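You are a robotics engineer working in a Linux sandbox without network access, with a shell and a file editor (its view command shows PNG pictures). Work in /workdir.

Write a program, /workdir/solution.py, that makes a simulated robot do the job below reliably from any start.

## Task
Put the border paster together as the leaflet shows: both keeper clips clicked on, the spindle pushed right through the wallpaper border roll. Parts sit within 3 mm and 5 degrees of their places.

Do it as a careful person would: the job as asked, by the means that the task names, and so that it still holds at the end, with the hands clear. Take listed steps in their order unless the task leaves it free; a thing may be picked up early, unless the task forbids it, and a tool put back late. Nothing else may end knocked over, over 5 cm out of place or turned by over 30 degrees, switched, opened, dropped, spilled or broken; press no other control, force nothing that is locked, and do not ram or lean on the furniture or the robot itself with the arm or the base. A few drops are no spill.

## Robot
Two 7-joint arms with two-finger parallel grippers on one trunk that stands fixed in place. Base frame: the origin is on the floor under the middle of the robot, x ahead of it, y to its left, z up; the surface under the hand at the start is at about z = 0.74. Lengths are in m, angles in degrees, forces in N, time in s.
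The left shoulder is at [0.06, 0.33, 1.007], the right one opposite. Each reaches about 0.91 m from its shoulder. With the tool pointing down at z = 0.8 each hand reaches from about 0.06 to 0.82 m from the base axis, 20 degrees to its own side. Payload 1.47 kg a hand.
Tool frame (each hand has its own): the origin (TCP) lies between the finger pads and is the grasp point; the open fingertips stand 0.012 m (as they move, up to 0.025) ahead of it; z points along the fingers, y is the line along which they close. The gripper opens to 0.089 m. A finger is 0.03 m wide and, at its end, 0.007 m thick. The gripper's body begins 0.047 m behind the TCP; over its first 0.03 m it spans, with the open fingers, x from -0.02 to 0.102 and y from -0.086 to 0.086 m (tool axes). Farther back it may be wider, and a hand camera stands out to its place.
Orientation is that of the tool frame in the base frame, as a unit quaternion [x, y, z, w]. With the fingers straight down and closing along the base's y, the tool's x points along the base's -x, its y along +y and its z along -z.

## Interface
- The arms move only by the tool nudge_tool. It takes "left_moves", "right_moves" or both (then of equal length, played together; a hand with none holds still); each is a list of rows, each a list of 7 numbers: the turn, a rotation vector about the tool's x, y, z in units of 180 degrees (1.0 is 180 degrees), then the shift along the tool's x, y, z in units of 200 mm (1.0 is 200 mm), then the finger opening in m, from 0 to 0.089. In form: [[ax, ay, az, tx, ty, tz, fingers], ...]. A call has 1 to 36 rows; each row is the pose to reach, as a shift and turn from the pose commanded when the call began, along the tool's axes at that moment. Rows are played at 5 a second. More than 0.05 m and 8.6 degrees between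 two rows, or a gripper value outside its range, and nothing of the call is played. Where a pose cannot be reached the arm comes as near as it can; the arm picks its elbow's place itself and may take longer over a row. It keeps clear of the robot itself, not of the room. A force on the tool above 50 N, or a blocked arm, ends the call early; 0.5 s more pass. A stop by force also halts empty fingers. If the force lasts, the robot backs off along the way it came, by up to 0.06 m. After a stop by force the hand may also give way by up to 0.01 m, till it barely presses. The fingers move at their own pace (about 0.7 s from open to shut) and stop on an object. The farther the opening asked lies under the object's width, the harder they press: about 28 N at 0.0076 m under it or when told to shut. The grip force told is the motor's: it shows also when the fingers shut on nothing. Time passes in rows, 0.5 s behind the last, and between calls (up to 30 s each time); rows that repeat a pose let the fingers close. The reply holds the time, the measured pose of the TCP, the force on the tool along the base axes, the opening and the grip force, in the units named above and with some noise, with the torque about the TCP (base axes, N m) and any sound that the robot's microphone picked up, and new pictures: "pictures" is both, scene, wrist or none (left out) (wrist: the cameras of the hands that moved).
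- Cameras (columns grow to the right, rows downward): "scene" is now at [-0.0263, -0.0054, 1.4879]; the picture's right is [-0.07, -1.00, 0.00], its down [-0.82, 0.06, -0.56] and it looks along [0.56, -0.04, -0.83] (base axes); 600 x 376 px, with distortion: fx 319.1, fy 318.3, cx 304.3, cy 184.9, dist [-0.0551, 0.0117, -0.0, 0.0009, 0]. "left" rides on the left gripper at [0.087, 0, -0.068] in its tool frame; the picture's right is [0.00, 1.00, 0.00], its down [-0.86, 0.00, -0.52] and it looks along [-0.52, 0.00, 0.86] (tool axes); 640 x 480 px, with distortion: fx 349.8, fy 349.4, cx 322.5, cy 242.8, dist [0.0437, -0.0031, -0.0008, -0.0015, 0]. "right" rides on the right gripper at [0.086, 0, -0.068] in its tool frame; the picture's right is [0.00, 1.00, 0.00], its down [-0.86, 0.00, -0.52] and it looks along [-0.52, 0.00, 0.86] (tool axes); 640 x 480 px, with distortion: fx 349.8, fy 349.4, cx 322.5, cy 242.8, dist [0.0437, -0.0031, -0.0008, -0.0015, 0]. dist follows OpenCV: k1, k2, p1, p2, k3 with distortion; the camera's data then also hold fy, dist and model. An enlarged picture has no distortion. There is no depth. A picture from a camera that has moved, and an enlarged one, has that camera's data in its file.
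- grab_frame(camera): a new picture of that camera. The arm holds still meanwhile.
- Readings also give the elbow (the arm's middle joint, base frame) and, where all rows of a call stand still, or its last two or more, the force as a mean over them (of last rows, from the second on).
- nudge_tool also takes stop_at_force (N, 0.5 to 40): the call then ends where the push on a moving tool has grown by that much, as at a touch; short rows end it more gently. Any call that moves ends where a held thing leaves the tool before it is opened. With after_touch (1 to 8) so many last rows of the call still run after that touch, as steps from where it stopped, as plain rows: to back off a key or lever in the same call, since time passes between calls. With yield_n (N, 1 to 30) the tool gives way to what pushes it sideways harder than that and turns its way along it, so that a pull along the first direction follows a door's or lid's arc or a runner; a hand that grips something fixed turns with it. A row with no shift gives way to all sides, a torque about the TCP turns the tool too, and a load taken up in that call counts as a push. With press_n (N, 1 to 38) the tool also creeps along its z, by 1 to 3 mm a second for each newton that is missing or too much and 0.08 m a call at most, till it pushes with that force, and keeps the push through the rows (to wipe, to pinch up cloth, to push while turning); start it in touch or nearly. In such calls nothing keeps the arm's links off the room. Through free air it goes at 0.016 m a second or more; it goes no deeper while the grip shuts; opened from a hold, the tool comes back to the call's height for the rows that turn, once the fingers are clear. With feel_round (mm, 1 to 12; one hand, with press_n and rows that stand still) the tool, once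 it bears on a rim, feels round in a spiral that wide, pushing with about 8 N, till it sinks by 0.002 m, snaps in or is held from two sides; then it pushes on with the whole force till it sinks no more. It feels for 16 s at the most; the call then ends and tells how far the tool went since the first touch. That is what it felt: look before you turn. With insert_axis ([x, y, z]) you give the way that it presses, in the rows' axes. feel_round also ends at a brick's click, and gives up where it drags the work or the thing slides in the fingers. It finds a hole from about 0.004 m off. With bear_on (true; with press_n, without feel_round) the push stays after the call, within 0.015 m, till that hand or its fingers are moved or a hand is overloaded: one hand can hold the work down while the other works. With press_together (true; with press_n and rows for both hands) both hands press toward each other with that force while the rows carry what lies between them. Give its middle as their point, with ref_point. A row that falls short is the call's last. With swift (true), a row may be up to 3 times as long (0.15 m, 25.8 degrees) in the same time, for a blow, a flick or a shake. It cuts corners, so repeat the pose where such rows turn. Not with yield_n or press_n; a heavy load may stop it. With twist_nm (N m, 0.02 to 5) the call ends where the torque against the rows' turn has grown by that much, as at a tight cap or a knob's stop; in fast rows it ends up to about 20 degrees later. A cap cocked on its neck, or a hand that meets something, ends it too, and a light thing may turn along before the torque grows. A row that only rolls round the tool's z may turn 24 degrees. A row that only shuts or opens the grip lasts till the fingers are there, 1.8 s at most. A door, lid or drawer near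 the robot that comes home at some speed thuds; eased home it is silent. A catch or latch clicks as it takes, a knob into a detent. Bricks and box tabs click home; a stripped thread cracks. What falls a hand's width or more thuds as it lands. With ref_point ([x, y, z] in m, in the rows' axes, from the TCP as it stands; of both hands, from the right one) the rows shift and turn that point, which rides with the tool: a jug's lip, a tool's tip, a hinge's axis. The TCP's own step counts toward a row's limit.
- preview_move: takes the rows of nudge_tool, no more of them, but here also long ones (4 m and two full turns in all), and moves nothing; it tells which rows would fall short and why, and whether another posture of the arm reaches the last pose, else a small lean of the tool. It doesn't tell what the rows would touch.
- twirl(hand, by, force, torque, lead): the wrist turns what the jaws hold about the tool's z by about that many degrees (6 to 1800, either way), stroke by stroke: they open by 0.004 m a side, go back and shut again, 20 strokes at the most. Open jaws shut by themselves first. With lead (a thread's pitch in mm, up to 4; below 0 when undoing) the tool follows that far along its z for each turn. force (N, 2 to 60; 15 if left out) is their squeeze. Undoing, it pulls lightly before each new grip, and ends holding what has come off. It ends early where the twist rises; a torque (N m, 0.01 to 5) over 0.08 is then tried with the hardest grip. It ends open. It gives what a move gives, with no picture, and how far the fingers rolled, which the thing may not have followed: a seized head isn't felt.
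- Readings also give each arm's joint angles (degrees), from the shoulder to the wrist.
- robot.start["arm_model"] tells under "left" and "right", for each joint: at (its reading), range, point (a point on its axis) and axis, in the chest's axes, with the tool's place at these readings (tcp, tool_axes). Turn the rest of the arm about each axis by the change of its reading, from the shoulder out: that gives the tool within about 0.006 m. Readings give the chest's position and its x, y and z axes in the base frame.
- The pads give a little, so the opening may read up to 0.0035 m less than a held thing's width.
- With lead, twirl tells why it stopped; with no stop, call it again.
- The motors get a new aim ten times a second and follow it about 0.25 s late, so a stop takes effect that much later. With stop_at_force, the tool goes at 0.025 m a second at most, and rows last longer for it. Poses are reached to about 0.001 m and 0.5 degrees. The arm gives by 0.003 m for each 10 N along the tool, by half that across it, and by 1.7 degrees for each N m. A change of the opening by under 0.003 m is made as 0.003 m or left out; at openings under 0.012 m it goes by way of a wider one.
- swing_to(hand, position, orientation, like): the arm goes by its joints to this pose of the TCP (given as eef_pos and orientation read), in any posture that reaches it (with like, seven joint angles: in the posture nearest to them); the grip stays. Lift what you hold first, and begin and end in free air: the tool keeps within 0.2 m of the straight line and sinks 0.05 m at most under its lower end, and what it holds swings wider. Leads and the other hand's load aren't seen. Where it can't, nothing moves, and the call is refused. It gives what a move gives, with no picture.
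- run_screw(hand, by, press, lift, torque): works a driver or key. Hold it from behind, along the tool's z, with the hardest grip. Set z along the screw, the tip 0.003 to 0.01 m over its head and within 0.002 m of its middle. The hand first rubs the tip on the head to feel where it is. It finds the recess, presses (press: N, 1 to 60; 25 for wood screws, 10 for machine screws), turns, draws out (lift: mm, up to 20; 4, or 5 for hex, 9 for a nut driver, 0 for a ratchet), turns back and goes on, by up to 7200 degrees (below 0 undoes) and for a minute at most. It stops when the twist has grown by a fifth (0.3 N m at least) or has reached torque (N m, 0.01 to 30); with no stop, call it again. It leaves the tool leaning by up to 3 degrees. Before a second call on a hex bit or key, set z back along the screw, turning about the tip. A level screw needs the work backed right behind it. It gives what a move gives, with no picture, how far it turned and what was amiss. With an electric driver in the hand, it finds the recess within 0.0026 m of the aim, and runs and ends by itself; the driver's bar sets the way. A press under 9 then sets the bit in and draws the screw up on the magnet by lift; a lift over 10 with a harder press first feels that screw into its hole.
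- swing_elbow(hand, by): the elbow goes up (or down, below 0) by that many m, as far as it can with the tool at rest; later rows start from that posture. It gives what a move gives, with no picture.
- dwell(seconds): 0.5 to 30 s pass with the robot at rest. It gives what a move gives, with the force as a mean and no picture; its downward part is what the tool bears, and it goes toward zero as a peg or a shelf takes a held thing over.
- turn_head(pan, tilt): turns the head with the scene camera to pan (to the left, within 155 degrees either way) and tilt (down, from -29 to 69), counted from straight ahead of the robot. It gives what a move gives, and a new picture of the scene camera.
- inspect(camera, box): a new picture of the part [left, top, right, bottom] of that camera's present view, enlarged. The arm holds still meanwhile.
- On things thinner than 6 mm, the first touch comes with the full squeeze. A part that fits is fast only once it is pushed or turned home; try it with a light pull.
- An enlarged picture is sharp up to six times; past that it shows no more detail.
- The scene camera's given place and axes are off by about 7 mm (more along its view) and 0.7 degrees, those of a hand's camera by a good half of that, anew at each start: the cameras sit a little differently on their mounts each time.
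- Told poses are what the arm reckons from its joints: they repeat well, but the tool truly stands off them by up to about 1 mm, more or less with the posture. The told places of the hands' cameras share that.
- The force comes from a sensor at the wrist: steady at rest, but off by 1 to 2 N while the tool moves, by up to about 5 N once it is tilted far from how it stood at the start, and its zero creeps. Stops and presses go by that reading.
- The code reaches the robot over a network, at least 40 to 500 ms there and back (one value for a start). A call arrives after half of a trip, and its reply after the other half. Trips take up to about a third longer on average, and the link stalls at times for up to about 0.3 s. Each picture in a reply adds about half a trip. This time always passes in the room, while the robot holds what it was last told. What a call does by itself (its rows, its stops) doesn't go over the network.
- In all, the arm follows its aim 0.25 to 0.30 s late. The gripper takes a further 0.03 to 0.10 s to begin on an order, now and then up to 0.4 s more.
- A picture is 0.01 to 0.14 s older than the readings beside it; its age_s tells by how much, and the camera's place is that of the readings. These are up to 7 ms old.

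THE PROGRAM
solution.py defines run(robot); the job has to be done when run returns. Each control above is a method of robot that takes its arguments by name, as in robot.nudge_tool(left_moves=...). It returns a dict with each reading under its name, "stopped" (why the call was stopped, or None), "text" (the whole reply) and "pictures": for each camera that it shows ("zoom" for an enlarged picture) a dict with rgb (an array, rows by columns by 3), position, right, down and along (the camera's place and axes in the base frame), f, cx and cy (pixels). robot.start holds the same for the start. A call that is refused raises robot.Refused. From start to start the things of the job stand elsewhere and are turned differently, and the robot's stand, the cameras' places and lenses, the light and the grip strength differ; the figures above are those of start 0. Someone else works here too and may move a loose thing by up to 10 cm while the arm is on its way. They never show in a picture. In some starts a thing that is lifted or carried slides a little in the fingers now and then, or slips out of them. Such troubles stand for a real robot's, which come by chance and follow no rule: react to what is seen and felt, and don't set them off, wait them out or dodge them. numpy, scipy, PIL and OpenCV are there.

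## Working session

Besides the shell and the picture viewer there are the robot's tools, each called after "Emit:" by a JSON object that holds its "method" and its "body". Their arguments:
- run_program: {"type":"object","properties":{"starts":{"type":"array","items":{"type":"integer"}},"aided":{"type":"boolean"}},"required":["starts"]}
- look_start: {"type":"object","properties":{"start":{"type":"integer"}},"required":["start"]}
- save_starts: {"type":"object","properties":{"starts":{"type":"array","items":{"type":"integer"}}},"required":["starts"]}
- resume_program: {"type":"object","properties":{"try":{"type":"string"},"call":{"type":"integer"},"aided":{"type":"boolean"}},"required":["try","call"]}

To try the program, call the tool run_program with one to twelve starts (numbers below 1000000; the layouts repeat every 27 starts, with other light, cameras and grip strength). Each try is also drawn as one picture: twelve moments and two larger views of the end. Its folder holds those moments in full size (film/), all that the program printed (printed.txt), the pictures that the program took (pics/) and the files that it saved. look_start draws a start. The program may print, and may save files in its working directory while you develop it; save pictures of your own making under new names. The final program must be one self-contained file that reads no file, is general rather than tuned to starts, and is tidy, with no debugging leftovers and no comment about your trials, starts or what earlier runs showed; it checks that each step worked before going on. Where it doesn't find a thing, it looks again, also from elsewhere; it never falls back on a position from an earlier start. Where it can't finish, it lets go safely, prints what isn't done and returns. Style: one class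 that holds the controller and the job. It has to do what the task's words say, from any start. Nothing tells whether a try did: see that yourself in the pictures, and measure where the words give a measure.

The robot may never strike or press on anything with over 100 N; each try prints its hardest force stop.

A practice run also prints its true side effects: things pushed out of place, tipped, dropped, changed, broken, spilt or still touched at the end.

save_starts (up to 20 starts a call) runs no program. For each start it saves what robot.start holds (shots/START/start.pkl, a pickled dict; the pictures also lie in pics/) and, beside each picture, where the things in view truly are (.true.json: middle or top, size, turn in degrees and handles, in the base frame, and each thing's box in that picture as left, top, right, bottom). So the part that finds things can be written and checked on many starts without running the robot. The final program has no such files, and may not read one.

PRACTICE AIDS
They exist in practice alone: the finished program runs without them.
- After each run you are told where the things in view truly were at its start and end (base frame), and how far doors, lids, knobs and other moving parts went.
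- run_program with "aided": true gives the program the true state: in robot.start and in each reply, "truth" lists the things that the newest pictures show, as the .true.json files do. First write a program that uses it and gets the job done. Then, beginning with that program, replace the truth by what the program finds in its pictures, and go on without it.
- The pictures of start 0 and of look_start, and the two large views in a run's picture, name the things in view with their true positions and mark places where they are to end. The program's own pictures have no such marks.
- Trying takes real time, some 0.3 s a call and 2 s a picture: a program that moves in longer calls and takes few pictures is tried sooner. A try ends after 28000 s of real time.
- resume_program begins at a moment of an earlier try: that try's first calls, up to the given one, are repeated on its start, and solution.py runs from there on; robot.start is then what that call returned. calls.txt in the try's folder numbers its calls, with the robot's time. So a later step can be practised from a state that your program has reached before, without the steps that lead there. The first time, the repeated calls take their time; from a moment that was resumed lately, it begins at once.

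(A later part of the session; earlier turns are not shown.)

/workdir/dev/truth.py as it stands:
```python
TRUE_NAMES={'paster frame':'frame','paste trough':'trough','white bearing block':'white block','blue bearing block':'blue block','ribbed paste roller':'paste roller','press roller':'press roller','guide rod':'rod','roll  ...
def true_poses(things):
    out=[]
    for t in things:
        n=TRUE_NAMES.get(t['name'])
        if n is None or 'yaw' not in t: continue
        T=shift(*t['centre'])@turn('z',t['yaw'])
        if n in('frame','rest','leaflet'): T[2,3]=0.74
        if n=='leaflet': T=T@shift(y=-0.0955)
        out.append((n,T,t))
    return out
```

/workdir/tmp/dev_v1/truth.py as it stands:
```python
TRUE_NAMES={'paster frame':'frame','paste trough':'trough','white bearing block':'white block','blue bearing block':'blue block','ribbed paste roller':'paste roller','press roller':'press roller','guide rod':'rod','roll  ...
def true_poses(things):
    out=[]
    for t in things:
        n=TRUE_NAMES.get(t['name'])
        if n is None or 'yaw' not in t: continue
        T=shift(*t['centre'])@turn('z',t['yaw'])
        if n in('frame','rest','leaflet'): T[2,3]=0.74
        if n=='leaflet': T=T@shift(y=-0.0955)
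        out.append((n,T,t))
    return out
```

```bash
cd /workdir; wc -l dev/p*.py dev/hooks.py dev/truth.py; cat dev/p6_job.py
```

```text
   171 dev/p1_geom.py
   134 dev/p2_models.py
   184 dev/p3_vision.py
   231 dev/p4_arm.py
   269 dev/p5_find.py
   797 dev/p6_job.py
   119 dev/hooks.py
    11 dev/truth.py
  1916 total


# ---------------------------------------------------------------- the job

class PasterJob:
    """Drives the robot through the leaflet's steps. A setback is raised as a RuntimeError."""

    def __init__(self, robot):
        self.robot = robot
        self.state = robot.start
        self.kinds = make_kinds()
        self.roster = {kind.name + suffix: kind for kind in self.kinds.values()
                       for suffix in ([""] if kind.count == 1 else [" 1", " 2"])}
        chest = np.array(self.state["chest position"])
        self.arms = {hand: make_arm(self.state["arm_model"][hand], chest) for hand in HANDS}
        self.aims = {hand: self.tool(hand) for hand in HANDS}
        self.openings = dict.fromkeys(HANDS, WIDE_OPEN)
        self.mounts = dict.fromkeys(HANDS, CAMERA_MOUNT)
        self.tints = {camera: table_tint(picture) for camera, picture in self.state["pictures"].items()}
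        self.table = 0.74
        self.things = {}
        self.held = None
        self.active = None
        self.worktop = None
        self.barred = []
        self.refuted = []

    # ------------------------------------------------------------ readings

    def tool(self, hand):
        pose = shift(*self.state[hand + "_eef_pos"])
        pose[:3, :3] = Rotation.from_quat(self.state[hand + "_orientation"]).as_matrix()
        return pose

    def joints(self, hand):
        return np.array(self.state[hand + "_joint angles"])

    def opening(self, hand):
        return self.state[hand + "_opening"]

    def force(self, hand):
        return np.array(self.state[hand + "_contact_force"])

    @property
    def frame(self):
        return self.things["frame"]

    # ------------------------------------------------------------ moving

    def play(self, hand, poses, **options):
        """Plays tool poses as rows. Returns whether they ran to the end."""
        for first in range(0, len(poses), 36):
            batch, start = poses[first:first + 36], self.aims[hand]
            rows = [[*(untwist(inverse(start) @ pose) / ([np.pi] * 3 + [0.2] * 3)), self.openings[hand]] for pose in batch]
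            self.state = self.robot.nudge_tool(**{hand + "_moves": np.array(rows).tolist()}, **options)
            self.aims[hand] = batch[-1]
            if self.state["stopped"]:
                # The commanded pose stays on the rows' line, as far along as the tool got.
                line = [start] + [pose for a, b in zip([start] + batch, batch) for pose in between(a, b, 0.3 * MM)]
                self.aims[hand] = min(line, key=lambda pose: gap_between(pose, self.tool(hand)))
            self.check_held()
            if self.state["stopped"]:
                return False
        return True

    def glide(self, hand, pose, step=0.03):
        """A straight move through free air."""
        self.play(hand, between(self.aims[hand], pose, step))
        if gap_between(self.tool(hand), pose) > 4 * MM:
            self.aims[hand] = self.tool(hand)
            raise RuntimeError("the arm did not get to its pose")

    def feel_to(self, hand, *poses, step=4 * MM, force=6):
        """Moves through the poses until something pushes back. Returns how far the tool is short of the last."""
        starts = (self.aims[hand],) + poses
        self.play(hand, [pose for a, b in zip(starts, poses) for pose in between(a, b, step)], stop_at_force=force)
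        return np.linalg.norm((self.tool(hand) - poses[-1])[:3, 3])

    def feel_round(self, hand, force):
        """Lets the held part feel for its opening in a small spiral, and presses it down."""
        self.play(hand, [self.aims[hand]] * 12, press_n=force, feel_round=3, insert_axis=(-self.aims[hand][2, :3]).tolist())
        self.aims[hand] = self.tool(hand)

    def ease(self, hand):
        """Takes the push off a hand that bears down on something."""
        self.play(hand, [raised(self.aims[hand], (self.tool(hand) - self.aims[hand])[2, 3])])

    def set_opening(self, hand, opening):
        self.openings[hand] = float(np.clip(opening, 0, WIDE_OPEN))
        self.play(hand, [self.aims[hand]] * 2)

    def check_held(self):
        if self.held and self.opening(self.held.hand) < self.held.pinch.width - 5 * MM:
            name = self.held.name
            self.things[name].pose = self.tool(self.held.hand) @ self.held.grip
            self.things[name].lost = True
            self.held = None
            raise RuntimeError(f"the {name} slipped out of the fingers")

    def cloud(self, but=()):
        """Points on all that stands about."""
        but = list(but) + ([self.held.name] if self.held else [])
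        points = [apply(thing.pose, thing.kind.shape.skin) for name, thing in self.things.items() if name not in but]
        return np.vstack(points + [np.zeros((0, 3))])

    def room(self, tool, boxes, cloud):
        """The least gap between a hand's boxes and the table or the cloud."""
        return min(lowest(boxes, tool) - self.table, room_in(boxes, nearby(tool, cloud)))

    def path_room(self, hand, tools, cloud):
        """The least gap round the hand and its load along these tool poses."""
        boxes = hand_boxes(self.opening(hand), self.opening(hand))
        rooms = [self.room(tool, boxes, cloud) for tool in tools]
        if self.held and self.held.hand == hand:
            bounds = self.things[self.held.name].kind.shape.bounds
            rooms += [min(room_in(bounds, apply(inverse(tool @ self.held.grip), cloud)),
                          lowest(bounds, tool @ self.held.grip) - self.table) for tool in tools]
        return min(rooms)

    def swing_is_clear(self, hand, start, end, cloud):
        shares = np.linspace(0, 1, 3 + int(np.abs(end - start).max() / 5))
        tools = [arm_chain(self.arms[hand], start + (end - start) * share)[0] for share in shares]
        heights = [tool[2, 3] for tool in tools]
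        return min(heights) > min(heights[0], heights[-1]) - 0.04 and self.path_room(hand, tools, cloud) > 12 * MM

    def swing(self, hand, pose, joints):
        try:
            self.state = self.robot.swing_to(hand=hand, position=pose[:3, 3].tolist(), like=joints.tolist(),
                                             orientation=Rotation.from_matrix(pose[:3, :3]).as_quat().tolist())
        except self.robot.Refused:
            return False
        arrived = gap_between(self.tool(hand), pose) < 3 * MM
        self.aims[hand] = pose if arrived else self.tool(hand)
        self.check_held()
        return arrived

    def routes(self, hand, goal, joints):
        """Yields ways to the goal, the lowest first, as (pose, joint angles): up, across by swings, and down."""
        arm, start = self.arms[hand], self.aims[hand]
        for detour in (False, True):
            for height in self.table + np.array([0, 0.1, 0.14, 0.17, 0.2, 0.24, 0.29, 0.35]):
                ends = [raised(pose, max(0, height - pose[2, 3])) for pose in (start, goal)]
                near = [self.joints(hand) if ends[0] is start or height <= start[2, 3] else
                        posture(arm, ends[0], self.joints(hand)), posture(arm, ends[1], joints)]
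                if near[0] is None or near[1] is None:
                    continue
                stops = list(zip(ends, near))
                if detour:
                    middle = np.r_[(near[0][0] + near[0][2] + near[1][0] + near[1][2]) / 2, 0, 0, 115, 0, 65,
                                   (near[0][6] + near[1][6]) / 2]
                    pose = arm_chain(arm, middle)[0]
                    pose = raised(pose, max(height, min(start[2, 3], goal[2, 3])) - pose[2, 3])
                    stops.insert(1, (pose, posture(arm, pose, middle)))
                if stops[1][1] is not None:
                    yield stops

    def travel(self, hand, goal, joints=None):
        """Brings a hand to a pose in free air, clear of all that is known."""
        if self.active not in (None, hand):
            self.park(self.active)
        self.active = hand
        cloud = self.cloud()
        if gap_between(self.aims[hand], goal) < 0.04 and self.path_room(hand, between(self.aims[hand], goal, 0.01), cloud) > 0:
            return self.glide(hand, goal)
        for stops in self.routes(hand, goal, joints):
            if all(self.swing_is_clear(hand, a[1], b[1], cloud) for a, b in zip(stops, stops[1:])):
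                if stops[0][0][2, 3] > self.aims[hand][2, 3] + 1 * MM:
                    self.glide(hand, stops[0][0], 0.02)
                if all(self.swing(hand, *stop) for stop in stops[1:]):
                    if stops[-1][0][2, 3] > goal[2, 3] + 1 * MM:
                        self.glide(hand, goal, 0.02)
                    return None
                break
        self.barred.append((hand, goal))
        raise RuntimeError("found no way for the arm")

    def park(self, hand):
        side = np.sign(self.arms[hand].points[0, 1])
        self.active = hand
        self.travel(hand, shift(0.36, side * 0.6, self.table + 0.3) @ turn("z", 180 + side * 42) @ DOWN)
        self.active = None

    # ------------------------------------------------------------ seeing

    def look(self, hand):
        """A picture from a hand's camera, with the fingers as screens."""
        picture = self.robot.grab_frame(camera=hand)["pictures"][hand]
        # The camera's axes are told to more digits than the tool's.
        tool = at(told_pose(picture) @ inverse(CAMERA_MOUNT), self.state[hand + "_eef_pos"])
        doubt = ROUGH if self.mounts[hand] is CAMERA_MOUNT else SHARP
        view = make_view(picture, tool @ self.mounts[hand], doubt, self.tints[hand])
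        view.tool = tool
        view.screens = [(finger_model(self.opening(hand)), tool), (link_model(self.opening(hand)), tool)]
        if self.held and self.held.hand == hand:
            self.things[self.held.name].pose = tool @ self.held.grip
        return view

    def look_at(self, target, bearing, slope, distance, hands=None):
        """A picture of the target from about that side, or None if no arm can get there."""
        if hands is None:
            hands = sorted(HANDS, key=lambda hand: abs(self.arms[hand].points[0, 1] - target[1]) - 0.3 * (hand == self.active))
        cloud = self.cloud()
        for aside, steeper, hand in itertools.product((0, 25, -25, 50, -50), (0, 12, -12), hands):
            pose = camera_pose(np.array(target), bearing + aside, slope + steeper, distance)
            if posture(self.arms[hand], pose) is not None and self.path_room(hand, [pose], cloud) > 0.03:
                try:
                    self.travel(hand, pose)
                except RuntimeError:
                    continue
                return self.look(hand)
        return None

    def others(self, name):
        return [thing for key, thing in self.things.items()
                if key != name and not thing.lost and (thing.place is None or not self.frame.lost)]

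    def loose(self):
        return [thing for name, thing in self.things.items()
                if thing.place is None and not (self.held and self.held.name == name)]

    def unfound(self):
        return [name for name in self.roster if name not in self.things or self.things[name].lost]

    def move_frame_to(self, pose):
        self.frame.pose = pose
        for thing in self.things.values():
            if thing.place is not None:
                thing.pose = pose @ thing.place

    def remeasure(self, view, thing):
        """Fits a loose thing anew. Returns whether the picture shows it where it was."""
        others = self.others(thing.name)
        fit = settle([view], thing.kind, thing.pose, self.table, others, (4 if thing.view.doubt == SHARP else 10) * MM)
        mark_unexplained([view], others)
        if merit([view], thing.kind, fit) < 0:
            return False
        if thing.kind.round and view.doubt == thing.view.doubt == SHARP:
            both = settle([view, thing.view], thing.kind, fit.pose, self.table, others, 2 * MM)
            fit = both if both.share > 0.85 * fit.share else fit
        thing.pose, thing.view, thing.lost = fit.pose, view, False
        if thing.name == "frame":
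            self.move_frame_to(fit.pose)
        return True

    def note(self, name, pose, view):
        self.things[name] = SimpleNamespace(name=name, kind=self.roster[name], pose=pose, view=view, lost=False, place=None)
        if name == "frame":
            self.move_frame_to(pose)

    def discover(self, views, names, wanted=None, earlier=()):
        """Searches pictures for things. The best finds come first, as they may explain what others seemed to be."""
        while True:
            names = [name for name in names if name in self.unfound() and name != "leaflet"]
            known, finds, taken = self.others(None), [], []
            mark_unexplained([*views, *earlier], known)
            for name, view in itertools.product({self.roster[name].name: name for name in names[::-1]}.values(), views):
                kind = self.roster[name]
                fit = find(view, [*views, *earlier], kind, self.table, known, name == wanted)
                if fit:
                    doubts = sum(sort is kind and np.linalg.norm((pose - fit.pose)[:3, 3]) < 0.03 for sort, pose in self.refuted)
                    finds.append((fit.merit - 0.15 * doubts, name, fit))
            for _, name, fit in sorted(finds, key=lambda found: -found[0]):
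                radius = self.roster[name].shape.radius
                if name in self.unfound() and all(np.linalg.norm((fit.pose - pose)[:3, 3]) > max(radius, size) for pose, size in taken):
                    self.note(name, fit.pose, fit.view)
                taken.append((fit.pose, radius))
            if not finds:
                return

    def note_leaflet(self, views, margin):
        mark_unexplained(views, [self.frame])
        pose = find_leaflet(views, self.frame.pose)
        if pose is not None:
            self.note("leaflet", pose @ shift(y=-margin), views[0])

    def take_stock(self, views):
        """Finds all things in a set of pictures, the large ones first."""
        self.note_leaflet(views, 0)
        self.discover(views, ["rest"])
        self.discover(views, self.roster)

    def observe(self, view, wanted=None, earlier=()):
        """Brings the loose things in a picture up to date, and looks in it for those that are missing."""
        for thing in self.loose():
            shown = share_shown(view, thing.kind.shape, thing.pose, self.others(thing.name))
            if (shown > 0.5 or thing.name == wanted) and thing.name != "leaflet" and not self.remeasure(view, thing):
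                if not thing.lost and (shown > 0.8 or thing.name == wanted):
                    thing.lost = True
                    self.refuted.append((thing.kind, thing.pose))
        self.discover([view], self.roster, wanted, earlier)
< truncated lines 301-538 >
...ms[held.hand], 0.02), 0.01)
        self.glide(held.hand, raised(self.aims[held.hand], 0.04))

    def measure_held(self):
        """Measures how the part lies in the fingers. Returns the picture."""
        held, thing = self.held, self.things[self.held.name]
        view = self.look(held.hand)
        grip = inverse(view.tool) @ fit_held(view, thing.kind, held.grip, self.others(held.name)).pose
        # Little of the spindle shows, so the grip as it was taken holds unless it has plainly slid.
        knob = shift(*held.pinch.point)
        if held.name != "spindle" or gap_between(grip @ knob, held.grip @ knob) > 4.5 * MM:
            thing.pose, held.grip = view.tool @ grip, grip
        return view

    def measure_frame(self, view):
        """Measures the frame in the picture that shows the part too, so that the camera's errors cancel."""
        fit = settle([view], self.frame.kind, self.frame.pose, self.table, self.others("frame"))
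        if fit.share > 0.4 and fit.count > 150:
            self.move_frame_to(fit.pose)
        elif fit.count > 300:
            self.frame.lost = True
            raise RuntimeError("the frame is not where it was seen")

    def set_down(self, pose, joints):
        """Sets the held thing down softly at a pose on the table or the rest."""
        held = self.held
        self.travel(held.hand, raised(pose, 0.04) @ inverse(held.grip), joints)
        self.measure_held()
        self.feel_to(held.hand, raised(pose, 0.025) @ inverse(held.grip), raised(pose, -0.002) @ inverse(held.grip), force=4)
        self.let_go(PUT_GAPS[0])

    def set_aside(self, thing, pose):
        plan = self.take(thing.name, lambda thing: self.plan(thing, leans(thing.kind, pose), self.way_up))
        self.lift()
        self.set_down(plan.put.pose, plan.put.joints)
        self.observe(self.look(plan.hand), thing.name)

    def held_at(self, place, up=0.0, out=0.0):
        """The tool pose that holds the part at its place in the frame, or off it."""
        return self.frame.pose @ shift(x=out, z=up) @ place @ inverse(self.held.grip)

    def is_at(self, kind, pose, place, distance, degrees):
        error = untwist(inverse(self.frame.pose @ place) @ pose)
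        return np.linalg.norm(error[3:]) < distance and np.linalg.norm(error[int(kind.round):3]) < degrees * DEG

    def hover(self, plan, out=0.0):
        """Carries the part high over the frame and measures both there. Returns its height over its place."""
        corners = apply(plan.place, self.things[plan.name].kind.shape.corners)
        high = max(self.things[plan.name].kind.lead + 0.012, 0.115 - corners[:, 2].min())
        self.travel(plan.hand, self.held_at(plan.place, high, out), plan.put.joints)
        self.measure_frame(self.measure_held())
        return high

    def lag(self, hand):
        """The level shift that makes up for how far the arm stands beside its aim."""
        return shift(*np.clip((self.aims[hand] - self.tool(hand))[:2, 3], -2 * MM, 2 * MM))

    def lower_in(self, plan):
        """Lowers the held part into its place in the frame; a clip is pressed on till it snaps."""
        hand, thing = plan.hand, self.things[plan.name]
        lead, is_clip, high = thing.kind.lead, thing.kind.name == "clip", self.hover(plan)
        if high > lead + 0.03:
            self.feel_to(hand, self.held_at(plan.place, high - 0.01), self.held_at(plan.place, lead + 0.012), step=5 * MM)
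            self.measure_frame(self.measure_held())
        for attempt, (x, y) in enumerate(((0, 0), (0, 0), (0.7, 0), (-0.7, 0), (0, 1.2), (0, -1.2), (1.4, 0), (-1.4, 0))):
            place = shift(x * MM, y * MM) @ plan.place
            self.feel_to(hand, self.held_at(place, lead + 0.008), self.held_at(place, lead + 0.003), step=3 * MM)
            way = [self.lag(hand) @ self.held_at(place, up) for up in (lead + 0.0025, -0.009 if is_clip else -0.0015)]
            self.feel_to(hand, *way, step=(1.5 if is_clip else 3) * MM, force=28 if is_clip else 6)
            is_fast = not is_clip or "snap" in self.state["text"]
            if attempt and (self.tool(hand) - self.held_at(place))[2, 3] > 5 * MM:
                self.feel_round(hand, 20 if is_clip else 8)
                is_fast |= "snap" in self.state["text"]
            if is_clip:
                self.ease(hand)
            self.measure_frame(self.measure_held())
            is_home = self.is_at(thing.kind, thing.pose, plan.place, 2.5 * MM, 4)
            if is_home and is_fast:
                return None
            if self.feel_to(hand, raised(self.aims[hand], 0.006), step=1 * MM, force=5) > 3 * MM and is_home:
                return self.ease(hand)
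            self.feel_to(hand, self.held_at(plan.place, lead + 0.012), force=10)
            self.measure_frame(self.measure_held())
        raise RuntimeError(f"the {plan.name} does not go into its place")

    def push_through(self, plan):
        """Pushes the held spindle through both walls and the roll, giving way to what presses it from aside."""
        hand, thing = plan.hand, self.things[plan.name]
        high = self.hover(plan, SPINDLE_RUN)
        self.feel_to(hand, self.held_at(plan.place, high - 0.01, SPINDLE_RUN), self.held_at(plan.place, 0, SPINDLE_RUN),
                     step=5 * MM)
        self.measure_frame(self.measure_held())
        knob, unloaded, out, give = shift(x=0.095), self.force(hand), SPINDLE_RUN, np.zeros(3)
        for pitch, yaw in ((0, 0), (0, 0), (0, 0), (1.3, 0), (-1.3, 0), (2.6, 0), (-2.6, 0), (0, 1), (0, -1)):
            place = shift(*plan.place[:3, 3]) @ knob @ turn("y", pitch) @ turn("z", yaw) @ inverse(knob) @ at(plan.place, 0)
            for goal in [goal for goal in (0.15, 0.1, 0.05, 0.03, 0.01, -0.0005) if goal < out - 0.001]:
                way = [self.held_at(shift(*give) @ place, 0, far) for far in (out, goal)]
                short, out = self.feel_to(hand, *way, step=3 * MM, force=7), goal
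                give += (self.force(hand) - unloaded) @ self.frame.pose[:3, :3] * [0, 0.12 * MM, 0.25 * MM]
                if short > 4 * MM:
                    break
            self.measure_frame(self.measure_held())
            out = (inverse(self.frame.pose @ plan.place) @ thing.pose)[0, 3]
            if out < 1.5 * MM:
                return
            out, give = min(out + 0.01, SPINDLE_RUN), give * [0, 0, 0.5]
            self.feel_to(hand, self.held_at(shift(*give) @ place, 0, out), force=10)
        self.feel_to(hand, self.held_at(plan.place, 0, SPINDLE_RUN), force=10)
        raise RuntimeError("the spindle does not go through")

    def check_fitted(self, thing, view):
        """Checks by sight that a part stays at its place; if it seems not to, from other sides too."""
        views = [view]
        for bearing in (120, -120, None):
            self.measure_frame(views[-1])
            fit = fit_edges(views, thing.kind.shape, thing.pose, [3 * DEG] * 3 + [2 * MM] * 3, 3 * MM,
                            screens_of(self.others(thing.name)))
            if fit.share > 0.4 and self.is_at(thing.kind, fit.pose, thing.place, 3 * MM, 5):
                return
            view = bearing and self.look_at(thing.pose[:3, 3], bearing, 60, 0.24)
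            views += [view] if view else []
        thing.pose, thing.place, thing.lost = fit.pose, None, True
        raise RuntimeError(f"the {thing.name} did not stay at its place")

    def fit_part(self, thing, place):
        plan = self.take(thing.name, lambda thing: self.plan_fitting(thing, place))
        self.lift()
        (self.push_through if thing.name == "spindle" else self.lower_in)(plan)
        self.let_go(plan.put.gap)
        thing.place = plan.place
        self.check_fitted(thing, self.look(plan.hand))

    # ------------------------------------------------------------ making room

    def clear_way(self, thing, place):
        """Moves the part, or one that hems it in, so that it can be fitted. Returns whether that was possible."""
        lies = resting(thing.kind, self.table, True)
        options = [(thing, lies[0], lambda: self.plan_fitting(thing, place))]
        if not next(self.picks(thing), None):
            options += [(other, resting(other.kind, self.table, False)[0], lambda: next(self.picks(thing), None))
                        for other in self.loose() if other.kind.pinches and other.name not in ("frame", thing.name)
                        and np.linalg.norm((other.pose - thing.pose)[:2, 3]) < 0.2 and next(self.picks(thing, [other.name]), None)]
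        if thing.pose[2, 2] < -0.7 and not thing.kind.round:
            options += [(thing, lie, lambda: True) for lie in lies[1:3]]
        for moved, lie, helps in options:
            pose = self.helpful_pose(moved, lie, helps)
            if pose is not None:
                self.set_aside(moved, pose)
                return True
        return False

    def plan_drag(self, pinch, path):
        """A hand and grip to drag the frame along a path given in its own axes, or None."""
        poses = [self.frame.pose @ step for step in path]
        cloud = self.cloud([name for name, thing in self.things.items() if thing.place is not None or name == "frame"])
        for (_, choice, grip), hand in itertools.product(grips(self.frame.kind, poses[0])[:12], HANDS):
            if choice is pinch:
                tools = [pose @ inverse(grip) for pose in poses]
                pick = self.stance(hand, self.way_up(tools[0]), pinch, PICK_GAPS[1:], self.cloud(["frame"]))
                joints = pick and pick.joints
                for tool in tools + self.way_up(tools[-1]):
                    if leeway(self.arms[hand], joints) < 10 or self.room(tool, hand_boxes(0.03, pinch.width), cloud) < 5 * MM:
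                        break
                    joints = solve_joints(self.arms[hand], tool, joints)
                else:
                    pick.pose = poses[0]
                    return SimpleNamespace(hand=hand, name="frame", pinch=pinch, grip=grip, pick=pick)
        return None

    def choose_drag(self, steps):
        """The shortest drag after which the places of these steps can all be got at."""
        start = self.frame.pose
        cloud = self.cloud([name for name, thing in self.things.items() if thing.place is not None or name == "frame"])
        cloud = cloud[np.linalg.norm(cloud[:, :2] - start[:2, 3], axis=1) < 0.4][::2]
        body = np.array([[(-92, -1, -10), (92, 106, 115)]]) * MM
        for pinch, path in drags(self.frame.kind):
            if self.on_worktop(apply(start @ path[-1], self.frame.kind.shape.corners)) and all(
                    room_in(body, apply(inverse(start @ step), cloud)) > 0.01 for step in path[::-1]):
                self.move_frame_to(start @ path[-1])
                is_helpful = all(self.has_access(kind, place) for kind, place in steps[::-1])
                self.move_frame_to(start)
                if is_helpful and self.plan_drag(pinch, path):
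                    return pinch, path
        raise RuntimeError("found no better spot for the frame")

    def drag_frame(self, steps):
        pinch, path = self.choose_drag(steps)
        plan = self.take("frame", lambda frame: self.plan_drag(pinch, path))
        tools = [self.frame.pose @ step @ inverse(plan.grip) for step in path]
        self.play(plan.hand, [pose for a, b in zip(tools, tools[1:]) for pose in between(a, b, 3 * MM)])
        self.move_frame_to(self.tool(plan.hand) @ plan.grip)
        self.let_go(plan.pick.gap)
        self.observe(self.look(plan.hand), "frame")

    # ------------------------------------------------------------ the steps

    def advance(self, steps):
        """Does one thing toward the first of the steps. Returns whether that step is done."""
        kind, place = steps[0]
        names = [name for name, sort in self.roster.items()
                 if sort is kind and (name not in self.things or self.things[name].place is None)]
        if not self.search("frame") or not any(self.search(name) for name in sorted(names, key=self.unfound().count)):
            raise RuntimeError(f"the {'frame' if self.frame.lost else kind.name} is nowhere to be seen")
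        # The frame is moved only when that is needed, and before the loose roll lies in it.
        ahead = steps[:2] if kind.name == "roll" else steps[:1]
        if not all(self.has_access(*step) for step in ahead):
            self.drag_frame(ahead)
            return False
        parts = [thing for thing in self.loose() if thing.kind is kind]
        plans = [plan for plan in (self.plan_fitting(thing, place) for thing in parts) if plan]
        if plans:
            self.fit_part(self.things[min(plans, key=lambda plan: plan.cost).name], place)
        elif not any(self.clear_way(thing, place) for thing in parts):
            for thing in parts:
                thing.lost = True
            raise RuntimeError(f"found no way to take the {kind.name}")
        return bool(plans)

    def put_back(self):
        """Returns what the hand holds to where it was taken from. What sticks fast is let go where it is."""
        held = self.held
        if held and held.name != "frame" and self.feel_to(held.hand, raised(self.aims[held.hand], 0.03), force=8) < 5 * MM:
            self.set_down(held.pick.pose, held.pick.joints)
        elif held:
            self.ease(held.hand)
            self.let_go(PUT_GAPS[-1])

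    def attempt(self, action, *arguments):
        """Runs an action. Returns its result, or None after a setback."""
        try:
            return action(*arguments) or False
        except (RuntimeError, self.robot.Refused) as setback:
            print(f"Setback: {setback}.")
            return None

    def prepare(self):
        if "frame" not in self.things:
            self.find_frame()
        for hand in HANDS[::-1]:
            if self.mounts[hand] is CAMERA_MOUNT and self.search("frame"):
                self.calibrate(hand)
        self.survey()
        return True

    def work(self, steps):
        """Does the steps in their order. Returns those that are left."""
        tries = 0
        while steps and tries < 7:
            tries += 1
            if self.attempt(self.put_back) is not None and self.attempt(self.advance, steps):
                steps, tries = steps[1:], 0
        return steps

    def run(self):
        steps = [(self.kinds[name], place) for name, place in make_steps()]
        if any(self.attempt(self.prepare) for _ in range(3)):
            steps = self.work(steps)
        self.finish(steps)

    def finish(self, steps):
        """Frees the hands and tells how things stand."""
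        if self.attempt(self.put_back) is None and self.held:
            self.attempt(self.let_go, PUT_GAPS[0])
        if self.active:
            self.attempt(self.park, self.active)
        print("Not done: " + ", ".join(kind.name for kind, _ in steps) if steps else "The paster is put together.")


def run(robot):
    PasterJob(robot).run()
```

```bash
cd /workdir; sed -n 298,540p dev/p6_job.py
```

```text
            start = self.things[name].pose[:2, 3]
            near = sorted(spots, key=lambda spot: np.linalg.norm(spot - start))[:4]
            looks = ([(start, 180, 80), (start, 90, 60), (start, -90, 60), (start, 180, 55)]
                     + [(spot, 135, 70) for spot in near] + looks)
        views = []
        for spot, bearing, slope in looks:
            view = name in self.unfound() and self.look_at([*spot, self.table], bearing, slope, 0.32)
            if view:
                self.observe(view, name, views[-4:])
                views.append(view)
        return name not in self.unfound()

    def find_frame(self):
        """Finds the frame and the leaflet behind it with the head camera, the arms out of its way."""
        for hand in HANDS:
            self.glide(hand, raised(self.aims[hand], max(0, self.table + 0.33 - self.aims[hand][2, 3])))
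            self.park(hand)
        pan, tilt = self.state["head pan, tilt"]
        for more_pan, more_tilt in ((0, 0), (0, -12), (25, -5), (-25, -5)):
            if {"frame", "leaflet"} & set(self.unfound()):
                picture = self.robot.turn_head(pan=pan + more_pan, tilt=tilt + more_tilt)["pictures"]["scene"]
                view = make_view(picture, told_pose(picture), ROUGH, self.tints["scene"])
                self.discover([view], ["frame"])
                if "frame" in self.things:
                    self.note_leaflet([view], 0.02)
        if not self.search("frame"):
            raise RuntimeError("the frame is nowhere to be seen")

    def calibrate(self, hand):
        """Finds how a camera sits on its hand, from views of the frame and of the fingers."""
        sightings = []
        for bearing, slope in ((-100, 55), (100, 55), (180, 85), (50, 70), (-50, 70), (180, 55)):
            view = self.look_at(self.frame.pose[:3, 3] + [0, 0, 0.04], bearing, slope, 0.27, [hand]) if len(sightings) < 4 else None
            if view is not None:
                self.observe_frame(view)
                fit = fit_edges([view], self.frame.kind.shape, self.frame.pose, [0.7 * DEG] * 3 + [8 * MM] * 3, 6 * MM)
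                if fit.share > 0.5:
                    sightings.append((view, inverse(view.pose) @ fit.pose))
        if len(sightings) < 3:
            raise RuntimeError("the frame is not where it was seen")
        self.mounts[hand], pose = solve_mount(sightings, self.frame.pose)
        self.table = pose[2, 3]
        self.move_frame_to(pose)

    def observe_frame(self, view):
        self.frame.lost = not self.remeasure(view, self.frame)
        self.discover([view], ["frame"])

    def survey(self):
        """Looks over the table from above and notes where things may be set down."""
        spots = ((0.06, 0.32), (-0.16, 0.3), (-0.16, 0.04), (0.07, 0), (0.07, -0.26), (-0.16, -0.19), (-0.1, -0.42))
        views = [self.look_at(self.frame.pose[:3, 3] + [ahead, aside, 0], 180, 80, 0.38) for ahead, aside in spots]
        self.take_stock([view for view in views if view is not None])
        corners = [apply(thing.pose, thing.kind.shape.corners)[:, :2] for thing in self.things.values() if thing.name != "pot"]
        self.worktop = ConvexHull(np.vstack(corners)).equations

    # ------------------------------------------------------------ planning

    def stance(self, hand, tools, pinch, gaps, cloud):
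        """Cost, finger gap and joint angles for working at the first of these tool poses, or None."""
        if any(other == hand and gap_between(pose, at(tools[0], pose[:3, 3])) < 0.01
               and np.linalg.norm((pose - tools[0])[:2, 3]) < 0.02 for other, pose in self.barred):
            return None
        for rank, gap in enumerate(gaps):
            boxes, room = hand_boxes(min(pinch.width + gap, WIDE_OPEN), pinch.width), np.inf
            if lowest(boxes, tools[0]) < self.table:
                return None
            if rank == 0:
                joints = posture(self.arms[hand], tools[0])
                if joints is None or leeway(self.arms[hand], solve_joints(self.arms[hand], tools[-1], joints)) < 7:
                    return None
            for tool in tools:
                room = min(room, room_in(boxes, nearby(tool, cloud)))
                if room < 0:
                    break
            if room >= 0:
                cost = rank + max(0, 3 - room / MM) / 3 + max(0, 25 - leeway(self.arms[hand], joints)) / 15
                return SimpleNamespace(cost=cost + (abs(joints[4]) > 100), gap=gap, joints=joints, tool=tools[0])
        return None

    def best_stance(self, hand, poses, way, grip, pinch, gaps, cloud):
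        """The cheapest stance for a grip among a thing's (cost, pose) choices; way makes the poses it passes."""
        best = None
        for cost, pose in poses:
            if best is None or cost < best.cost:
                found = self.stance(hand, [passed @ inverse(grip) for passed in way(pose)], pinch, gaps, cloud)
                if found and (best is None or found.cost + cost < best.cost):
                    best, found.pose, found.cost = found, pose, found.cost + cost
        return best

    def way_up(self, pose):
        top = max(0.07, self.table + 0.135 - pose[2, 3])
        return [raised(pose, by) for by in (0, 0.02, 0.045, top)]

    def way_out(self, pose):
        out = [pose @ shift(x=by) for by in np.linspace(0, SPINDLE_RUN, 8)]
        return out + self.way_up(out[-1])[1:]

    def is_covered(self, thing, but=()):
        """Whether another loose part lies over the thing."""
        points = apply(thing.pose, thing.kind.shape.skin[::3])
        return any(hidden(thing.pose[:3, 3] + [0, 0, 10], points, other.kind.shape, other.pose, 1.5 * MM).any()
                   for other in self.loose() if other.kind.pinches and other.name not in ("frame", thing.name, *but)
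                   and other.pose[2, 3] > thing.pose[2, 3] + 5 * MM)

    def picks(self, thing, but=()):
        """Yields the ways to pick a thing up, those with the plainest grips first."""
        if self.is_covered(thing, but):
            return
        cloud, starts = self.cloud([thing.name, *but]), leans(thing.kind, thing.pose)
        cloud = cloud[np.linalg.norm(cloud[:, :2] - thing.pose[:2, 3], axis=1) < 0.35]
        for (cost, pinch, grip), hand in itertools.product(grips(thing.kind, starts[0][1]), HANDS):
            pick = self.best_stance(hand, starts, self.way_up, grip, pinch, PICK_GAPS, cloud)
            if pick:
                yield SimpleNamespace(cost=cost, hand=hand, name=thing.name, pinch=pinch, grip=grip, pick=pick)

    def plan(self, thing, goals, way):
        """The best hand and grip to take a thing to one of the goals, (cost, pose) each; or None."""
        cloud, best = self.cloud([thing.name]), None
        for plan in self.picks(thing) if goals else ():
            if best and plan.cost > best.cost:
                break
            plan.cost += plan.pick.cost + 0.4 * (plan.hand != self.active)
            if best is None or plan.cost < best.cost:
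                plan.put = self.best_stance(plan.hand, goals, way, plan.grip, plan.pinch, PUT_GAPS, cloud)
                if plan.put and (best is None or plan.cost + plan.put.cost < best.cost):
                    best, plan.cost = plan, plan.cost + plan.put.cost
        return best

    def goals_in_frame(self, kind, place):
        """The poses in which a part is at its place, and the way that it comes there."""
        pose = self.frame.pose @ place
        goals = sorted((choice for twin in kind.twins for choice in leans(kind, pose @ twin)), key=lambda goal: goal[0])
        if kind.name != "spindle":
            return goals, self.way_up
        cloud = self.cloud([name for name, thing in self.things.items()
                            if thing.place is not None or name in ("frame", "spindle", "roll")])
        lane = np.array([[(0, -1, -15), (101 + SPINDLE_RUN / MM + 8, 17, 200)]]) * MM
        return goals if room_in(lane, apply(inverse(pose), cloud)) > 0 else [], self.way_out

    def plan_fitting(self, thing, place):
        plan = self.plan(thing, *self.goals_in_frame(thing.kind, place))
        if plan:
            plan.place = inverse(self.frame.pose) @ plan.put.pose
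        return plan

    def has_access(self, kind, place):
        """Whether a hand could bring such a part to its place, with the frame where it stands."""
        goals, way = self.goals_in_frame(kind, place)
        cloud = self.cloud([thing.name for thing in self.loose() if thing.kind is kind])
        return bool(goals) and any(self.best_stance(hand, goals, way, grip, pinch, PUT_GAPS, cloud)
                                   for cost, pinch, grip in grips(kind, goals[0][1]) if cost < 5 for hand in HANDS)

    def on_worktop(self, points):
        return (points[:, :2] @ self.worktop[:, :2].T + self.worktop[:, 2]).max() < 0

    def free_poses(self, thing, lie):
        """Poses to set a thing down in, the handiest first: in the rest's notches, then on open spots of the table."""
        shape, poses = thing.kind.shape, []
        if REST_AXLE_Z * MM in thing.kind.axle_heights and "rest" in self.things:
            cloud = cKDTree(self.cloud([thing.name, "rest"]))
            for y, yaw in itertools.product(REST_NOTCHES, (0, 180)):
                pose = self.things["rest"].pose @ shift(0, y * MM, REST_AXLE_Z * MM) @ turn("z", yaw)
                pose = pose @ shift(x=8 * MM * (thing.name == "spindle"))
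                if cloud.query(apply(pose, shape.skin[::5]))[0].min() > 6 * MM:
                    poses.append(pose)
        cloud, spots = cKDTree(self.cloud([thing.name])[:, :2]), []
        for x, y, yaw in itertools.product(np.arange(-0.24, 0.2, 0.03), np.arange(-0.48, 0.49, 0.03), range(0, 360, 90)):
            pose = shift(x, y) @ shift(*self.frame.pose[:2, 3]) @ turn("z", heading(self.frame.pose[:, 0]) + yaw) @ lie
            if self.on_worktop(apply(pose, shape.bounds[0] + np.sign(shape.bounds[0]) * 0.015)):
                room = cloud.query(apply(pose, shape.skin[::len(shape.skin) // 30])[:, :2])[0].min()
                reach = min(abs(np.linalg.norm((pose[:3, 3] - arm.points[0])[:2]) - 0.45) for arm in self.arms.values())
                if room > 0.025:
                    spots.append((max(0, 0.085 - room) * 5 + reach + np.linalg.norm((pose - thing.pose)[:2, 3]) / 2, pose))
        for _, pose in sorted(spots, key=lambda spot: spot[0]):
            if len(poses) < 24 and all(gap_between(pose, other) > 0.08 for other in poses):
                poses.append(pose)
        return poses

    def helpful_pose(self, thing, lie, helps):
        """A pose to set a thing down in, such that helps() holds afterwards; or None."""
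        start = thing.pose
        for pose in self.free_poses(thing, lie) if next(self.picks(thing), None) else ():
            thing.pose = pose
            is_helpful = helps()
            thing.pose = start
            if is_helpful and self.plan(thing, leans(thing.kind, pose), self.way_up):
                return pose
        return None

    # ------------------------------------------------------------ handling

    def take(self, name, planner):
        """Grips a thing by the plan that the planner makes from a close look. Returns that plan."""
        plan = planner(self.things[name])
        for _ in range(4):
            if plan is None:
                raise RuntimeError(f"found no way to take the {name}")
            hand = plan.hand
            self.travel(hand, raised(plan.pick.tool, 0.07), plan.pick.joints)
            self.set_opening(hand, plan.pinch.width + plan.pick.gap)
            self.observe(self.look(hand), name)
            if self.things[name].lost:
                raise RuntimeError(f"the {name} is not where it was seen")
            plan = planner(self.things[name])
            if plan and plan.hand == hand and gap_between(raised(plan.pick.tool, 0.07), self.aims[hand]) < 0.03:
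                break
        else:
            raise RuntimeError(f"cannot get a steady look at the {name}")
        self.openings[hand] = min(plan.pinch.width + plan.pick.gap, WIDE_OPEN)
        self.glide(hand, raised(plan.pick.tool, 0.055))
        if self.feel_to(hand, plan.pick.tool) < 4 * MM:
            self.set_opening(hand, max(0, plan.pinch.width - 0.012))
            if -4 * MM < self.opening(hand) - plan.pinch.width < 2 * MM:
                grip = inverse(self.tool(hand)) @ plan.pick.pose
                plan.grip = at(plan.grip, [grip[0, 3], plan.grip[1, 3], grip[2, 3]])
                self.held = plan
                return plan
            self.set_opening(hand, plan.pinch.width + plan.pick.gap)
        self.glide(hand, raised(plan.pick.tool, 0.07))
        self.things[name].lost = True
        raise RuntimeError(f"the fingers missed the {name}")

    def lift(self):
        self.glide(self.held.hand, raised(self.aims[self.held.hand], 0.04), 0.012)

    def let_go(self, gap):
        held, self.held = self.held, None
        self.things[held.name].pose = self.tool(held.hand) @ held.grip
        self.set_opening(held.hand, held.pinch.width + gap)
        self.glide(held.hand, raised(self.aims[held.hand], 0.02), 0.01)
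        self.glide(held.hand, raised(self.aims[held.hand], 0.04))

    def measure_held(self):
        """Measures how the part lies in the fingers. Returns the picture."""
        held, thing = self.held, self.things[self.held.name]
        view = self.look(held.hand)
        grip = inverse(view.tool) @ fit_held(view, thing.kind, held.grip, self.others(held.name)).pose
        # Little of the spindle shows, so the grip as it was taken holds unless it has plainly slid.
        knob = shift(*held.pinch.point)
        if held.name != "spindle" or gap_between(grip @ knob, held.grip @ knob) > 4.5 * MM:
            thing.pose, held.grip = view.tool @ grip, grip
        return view
```

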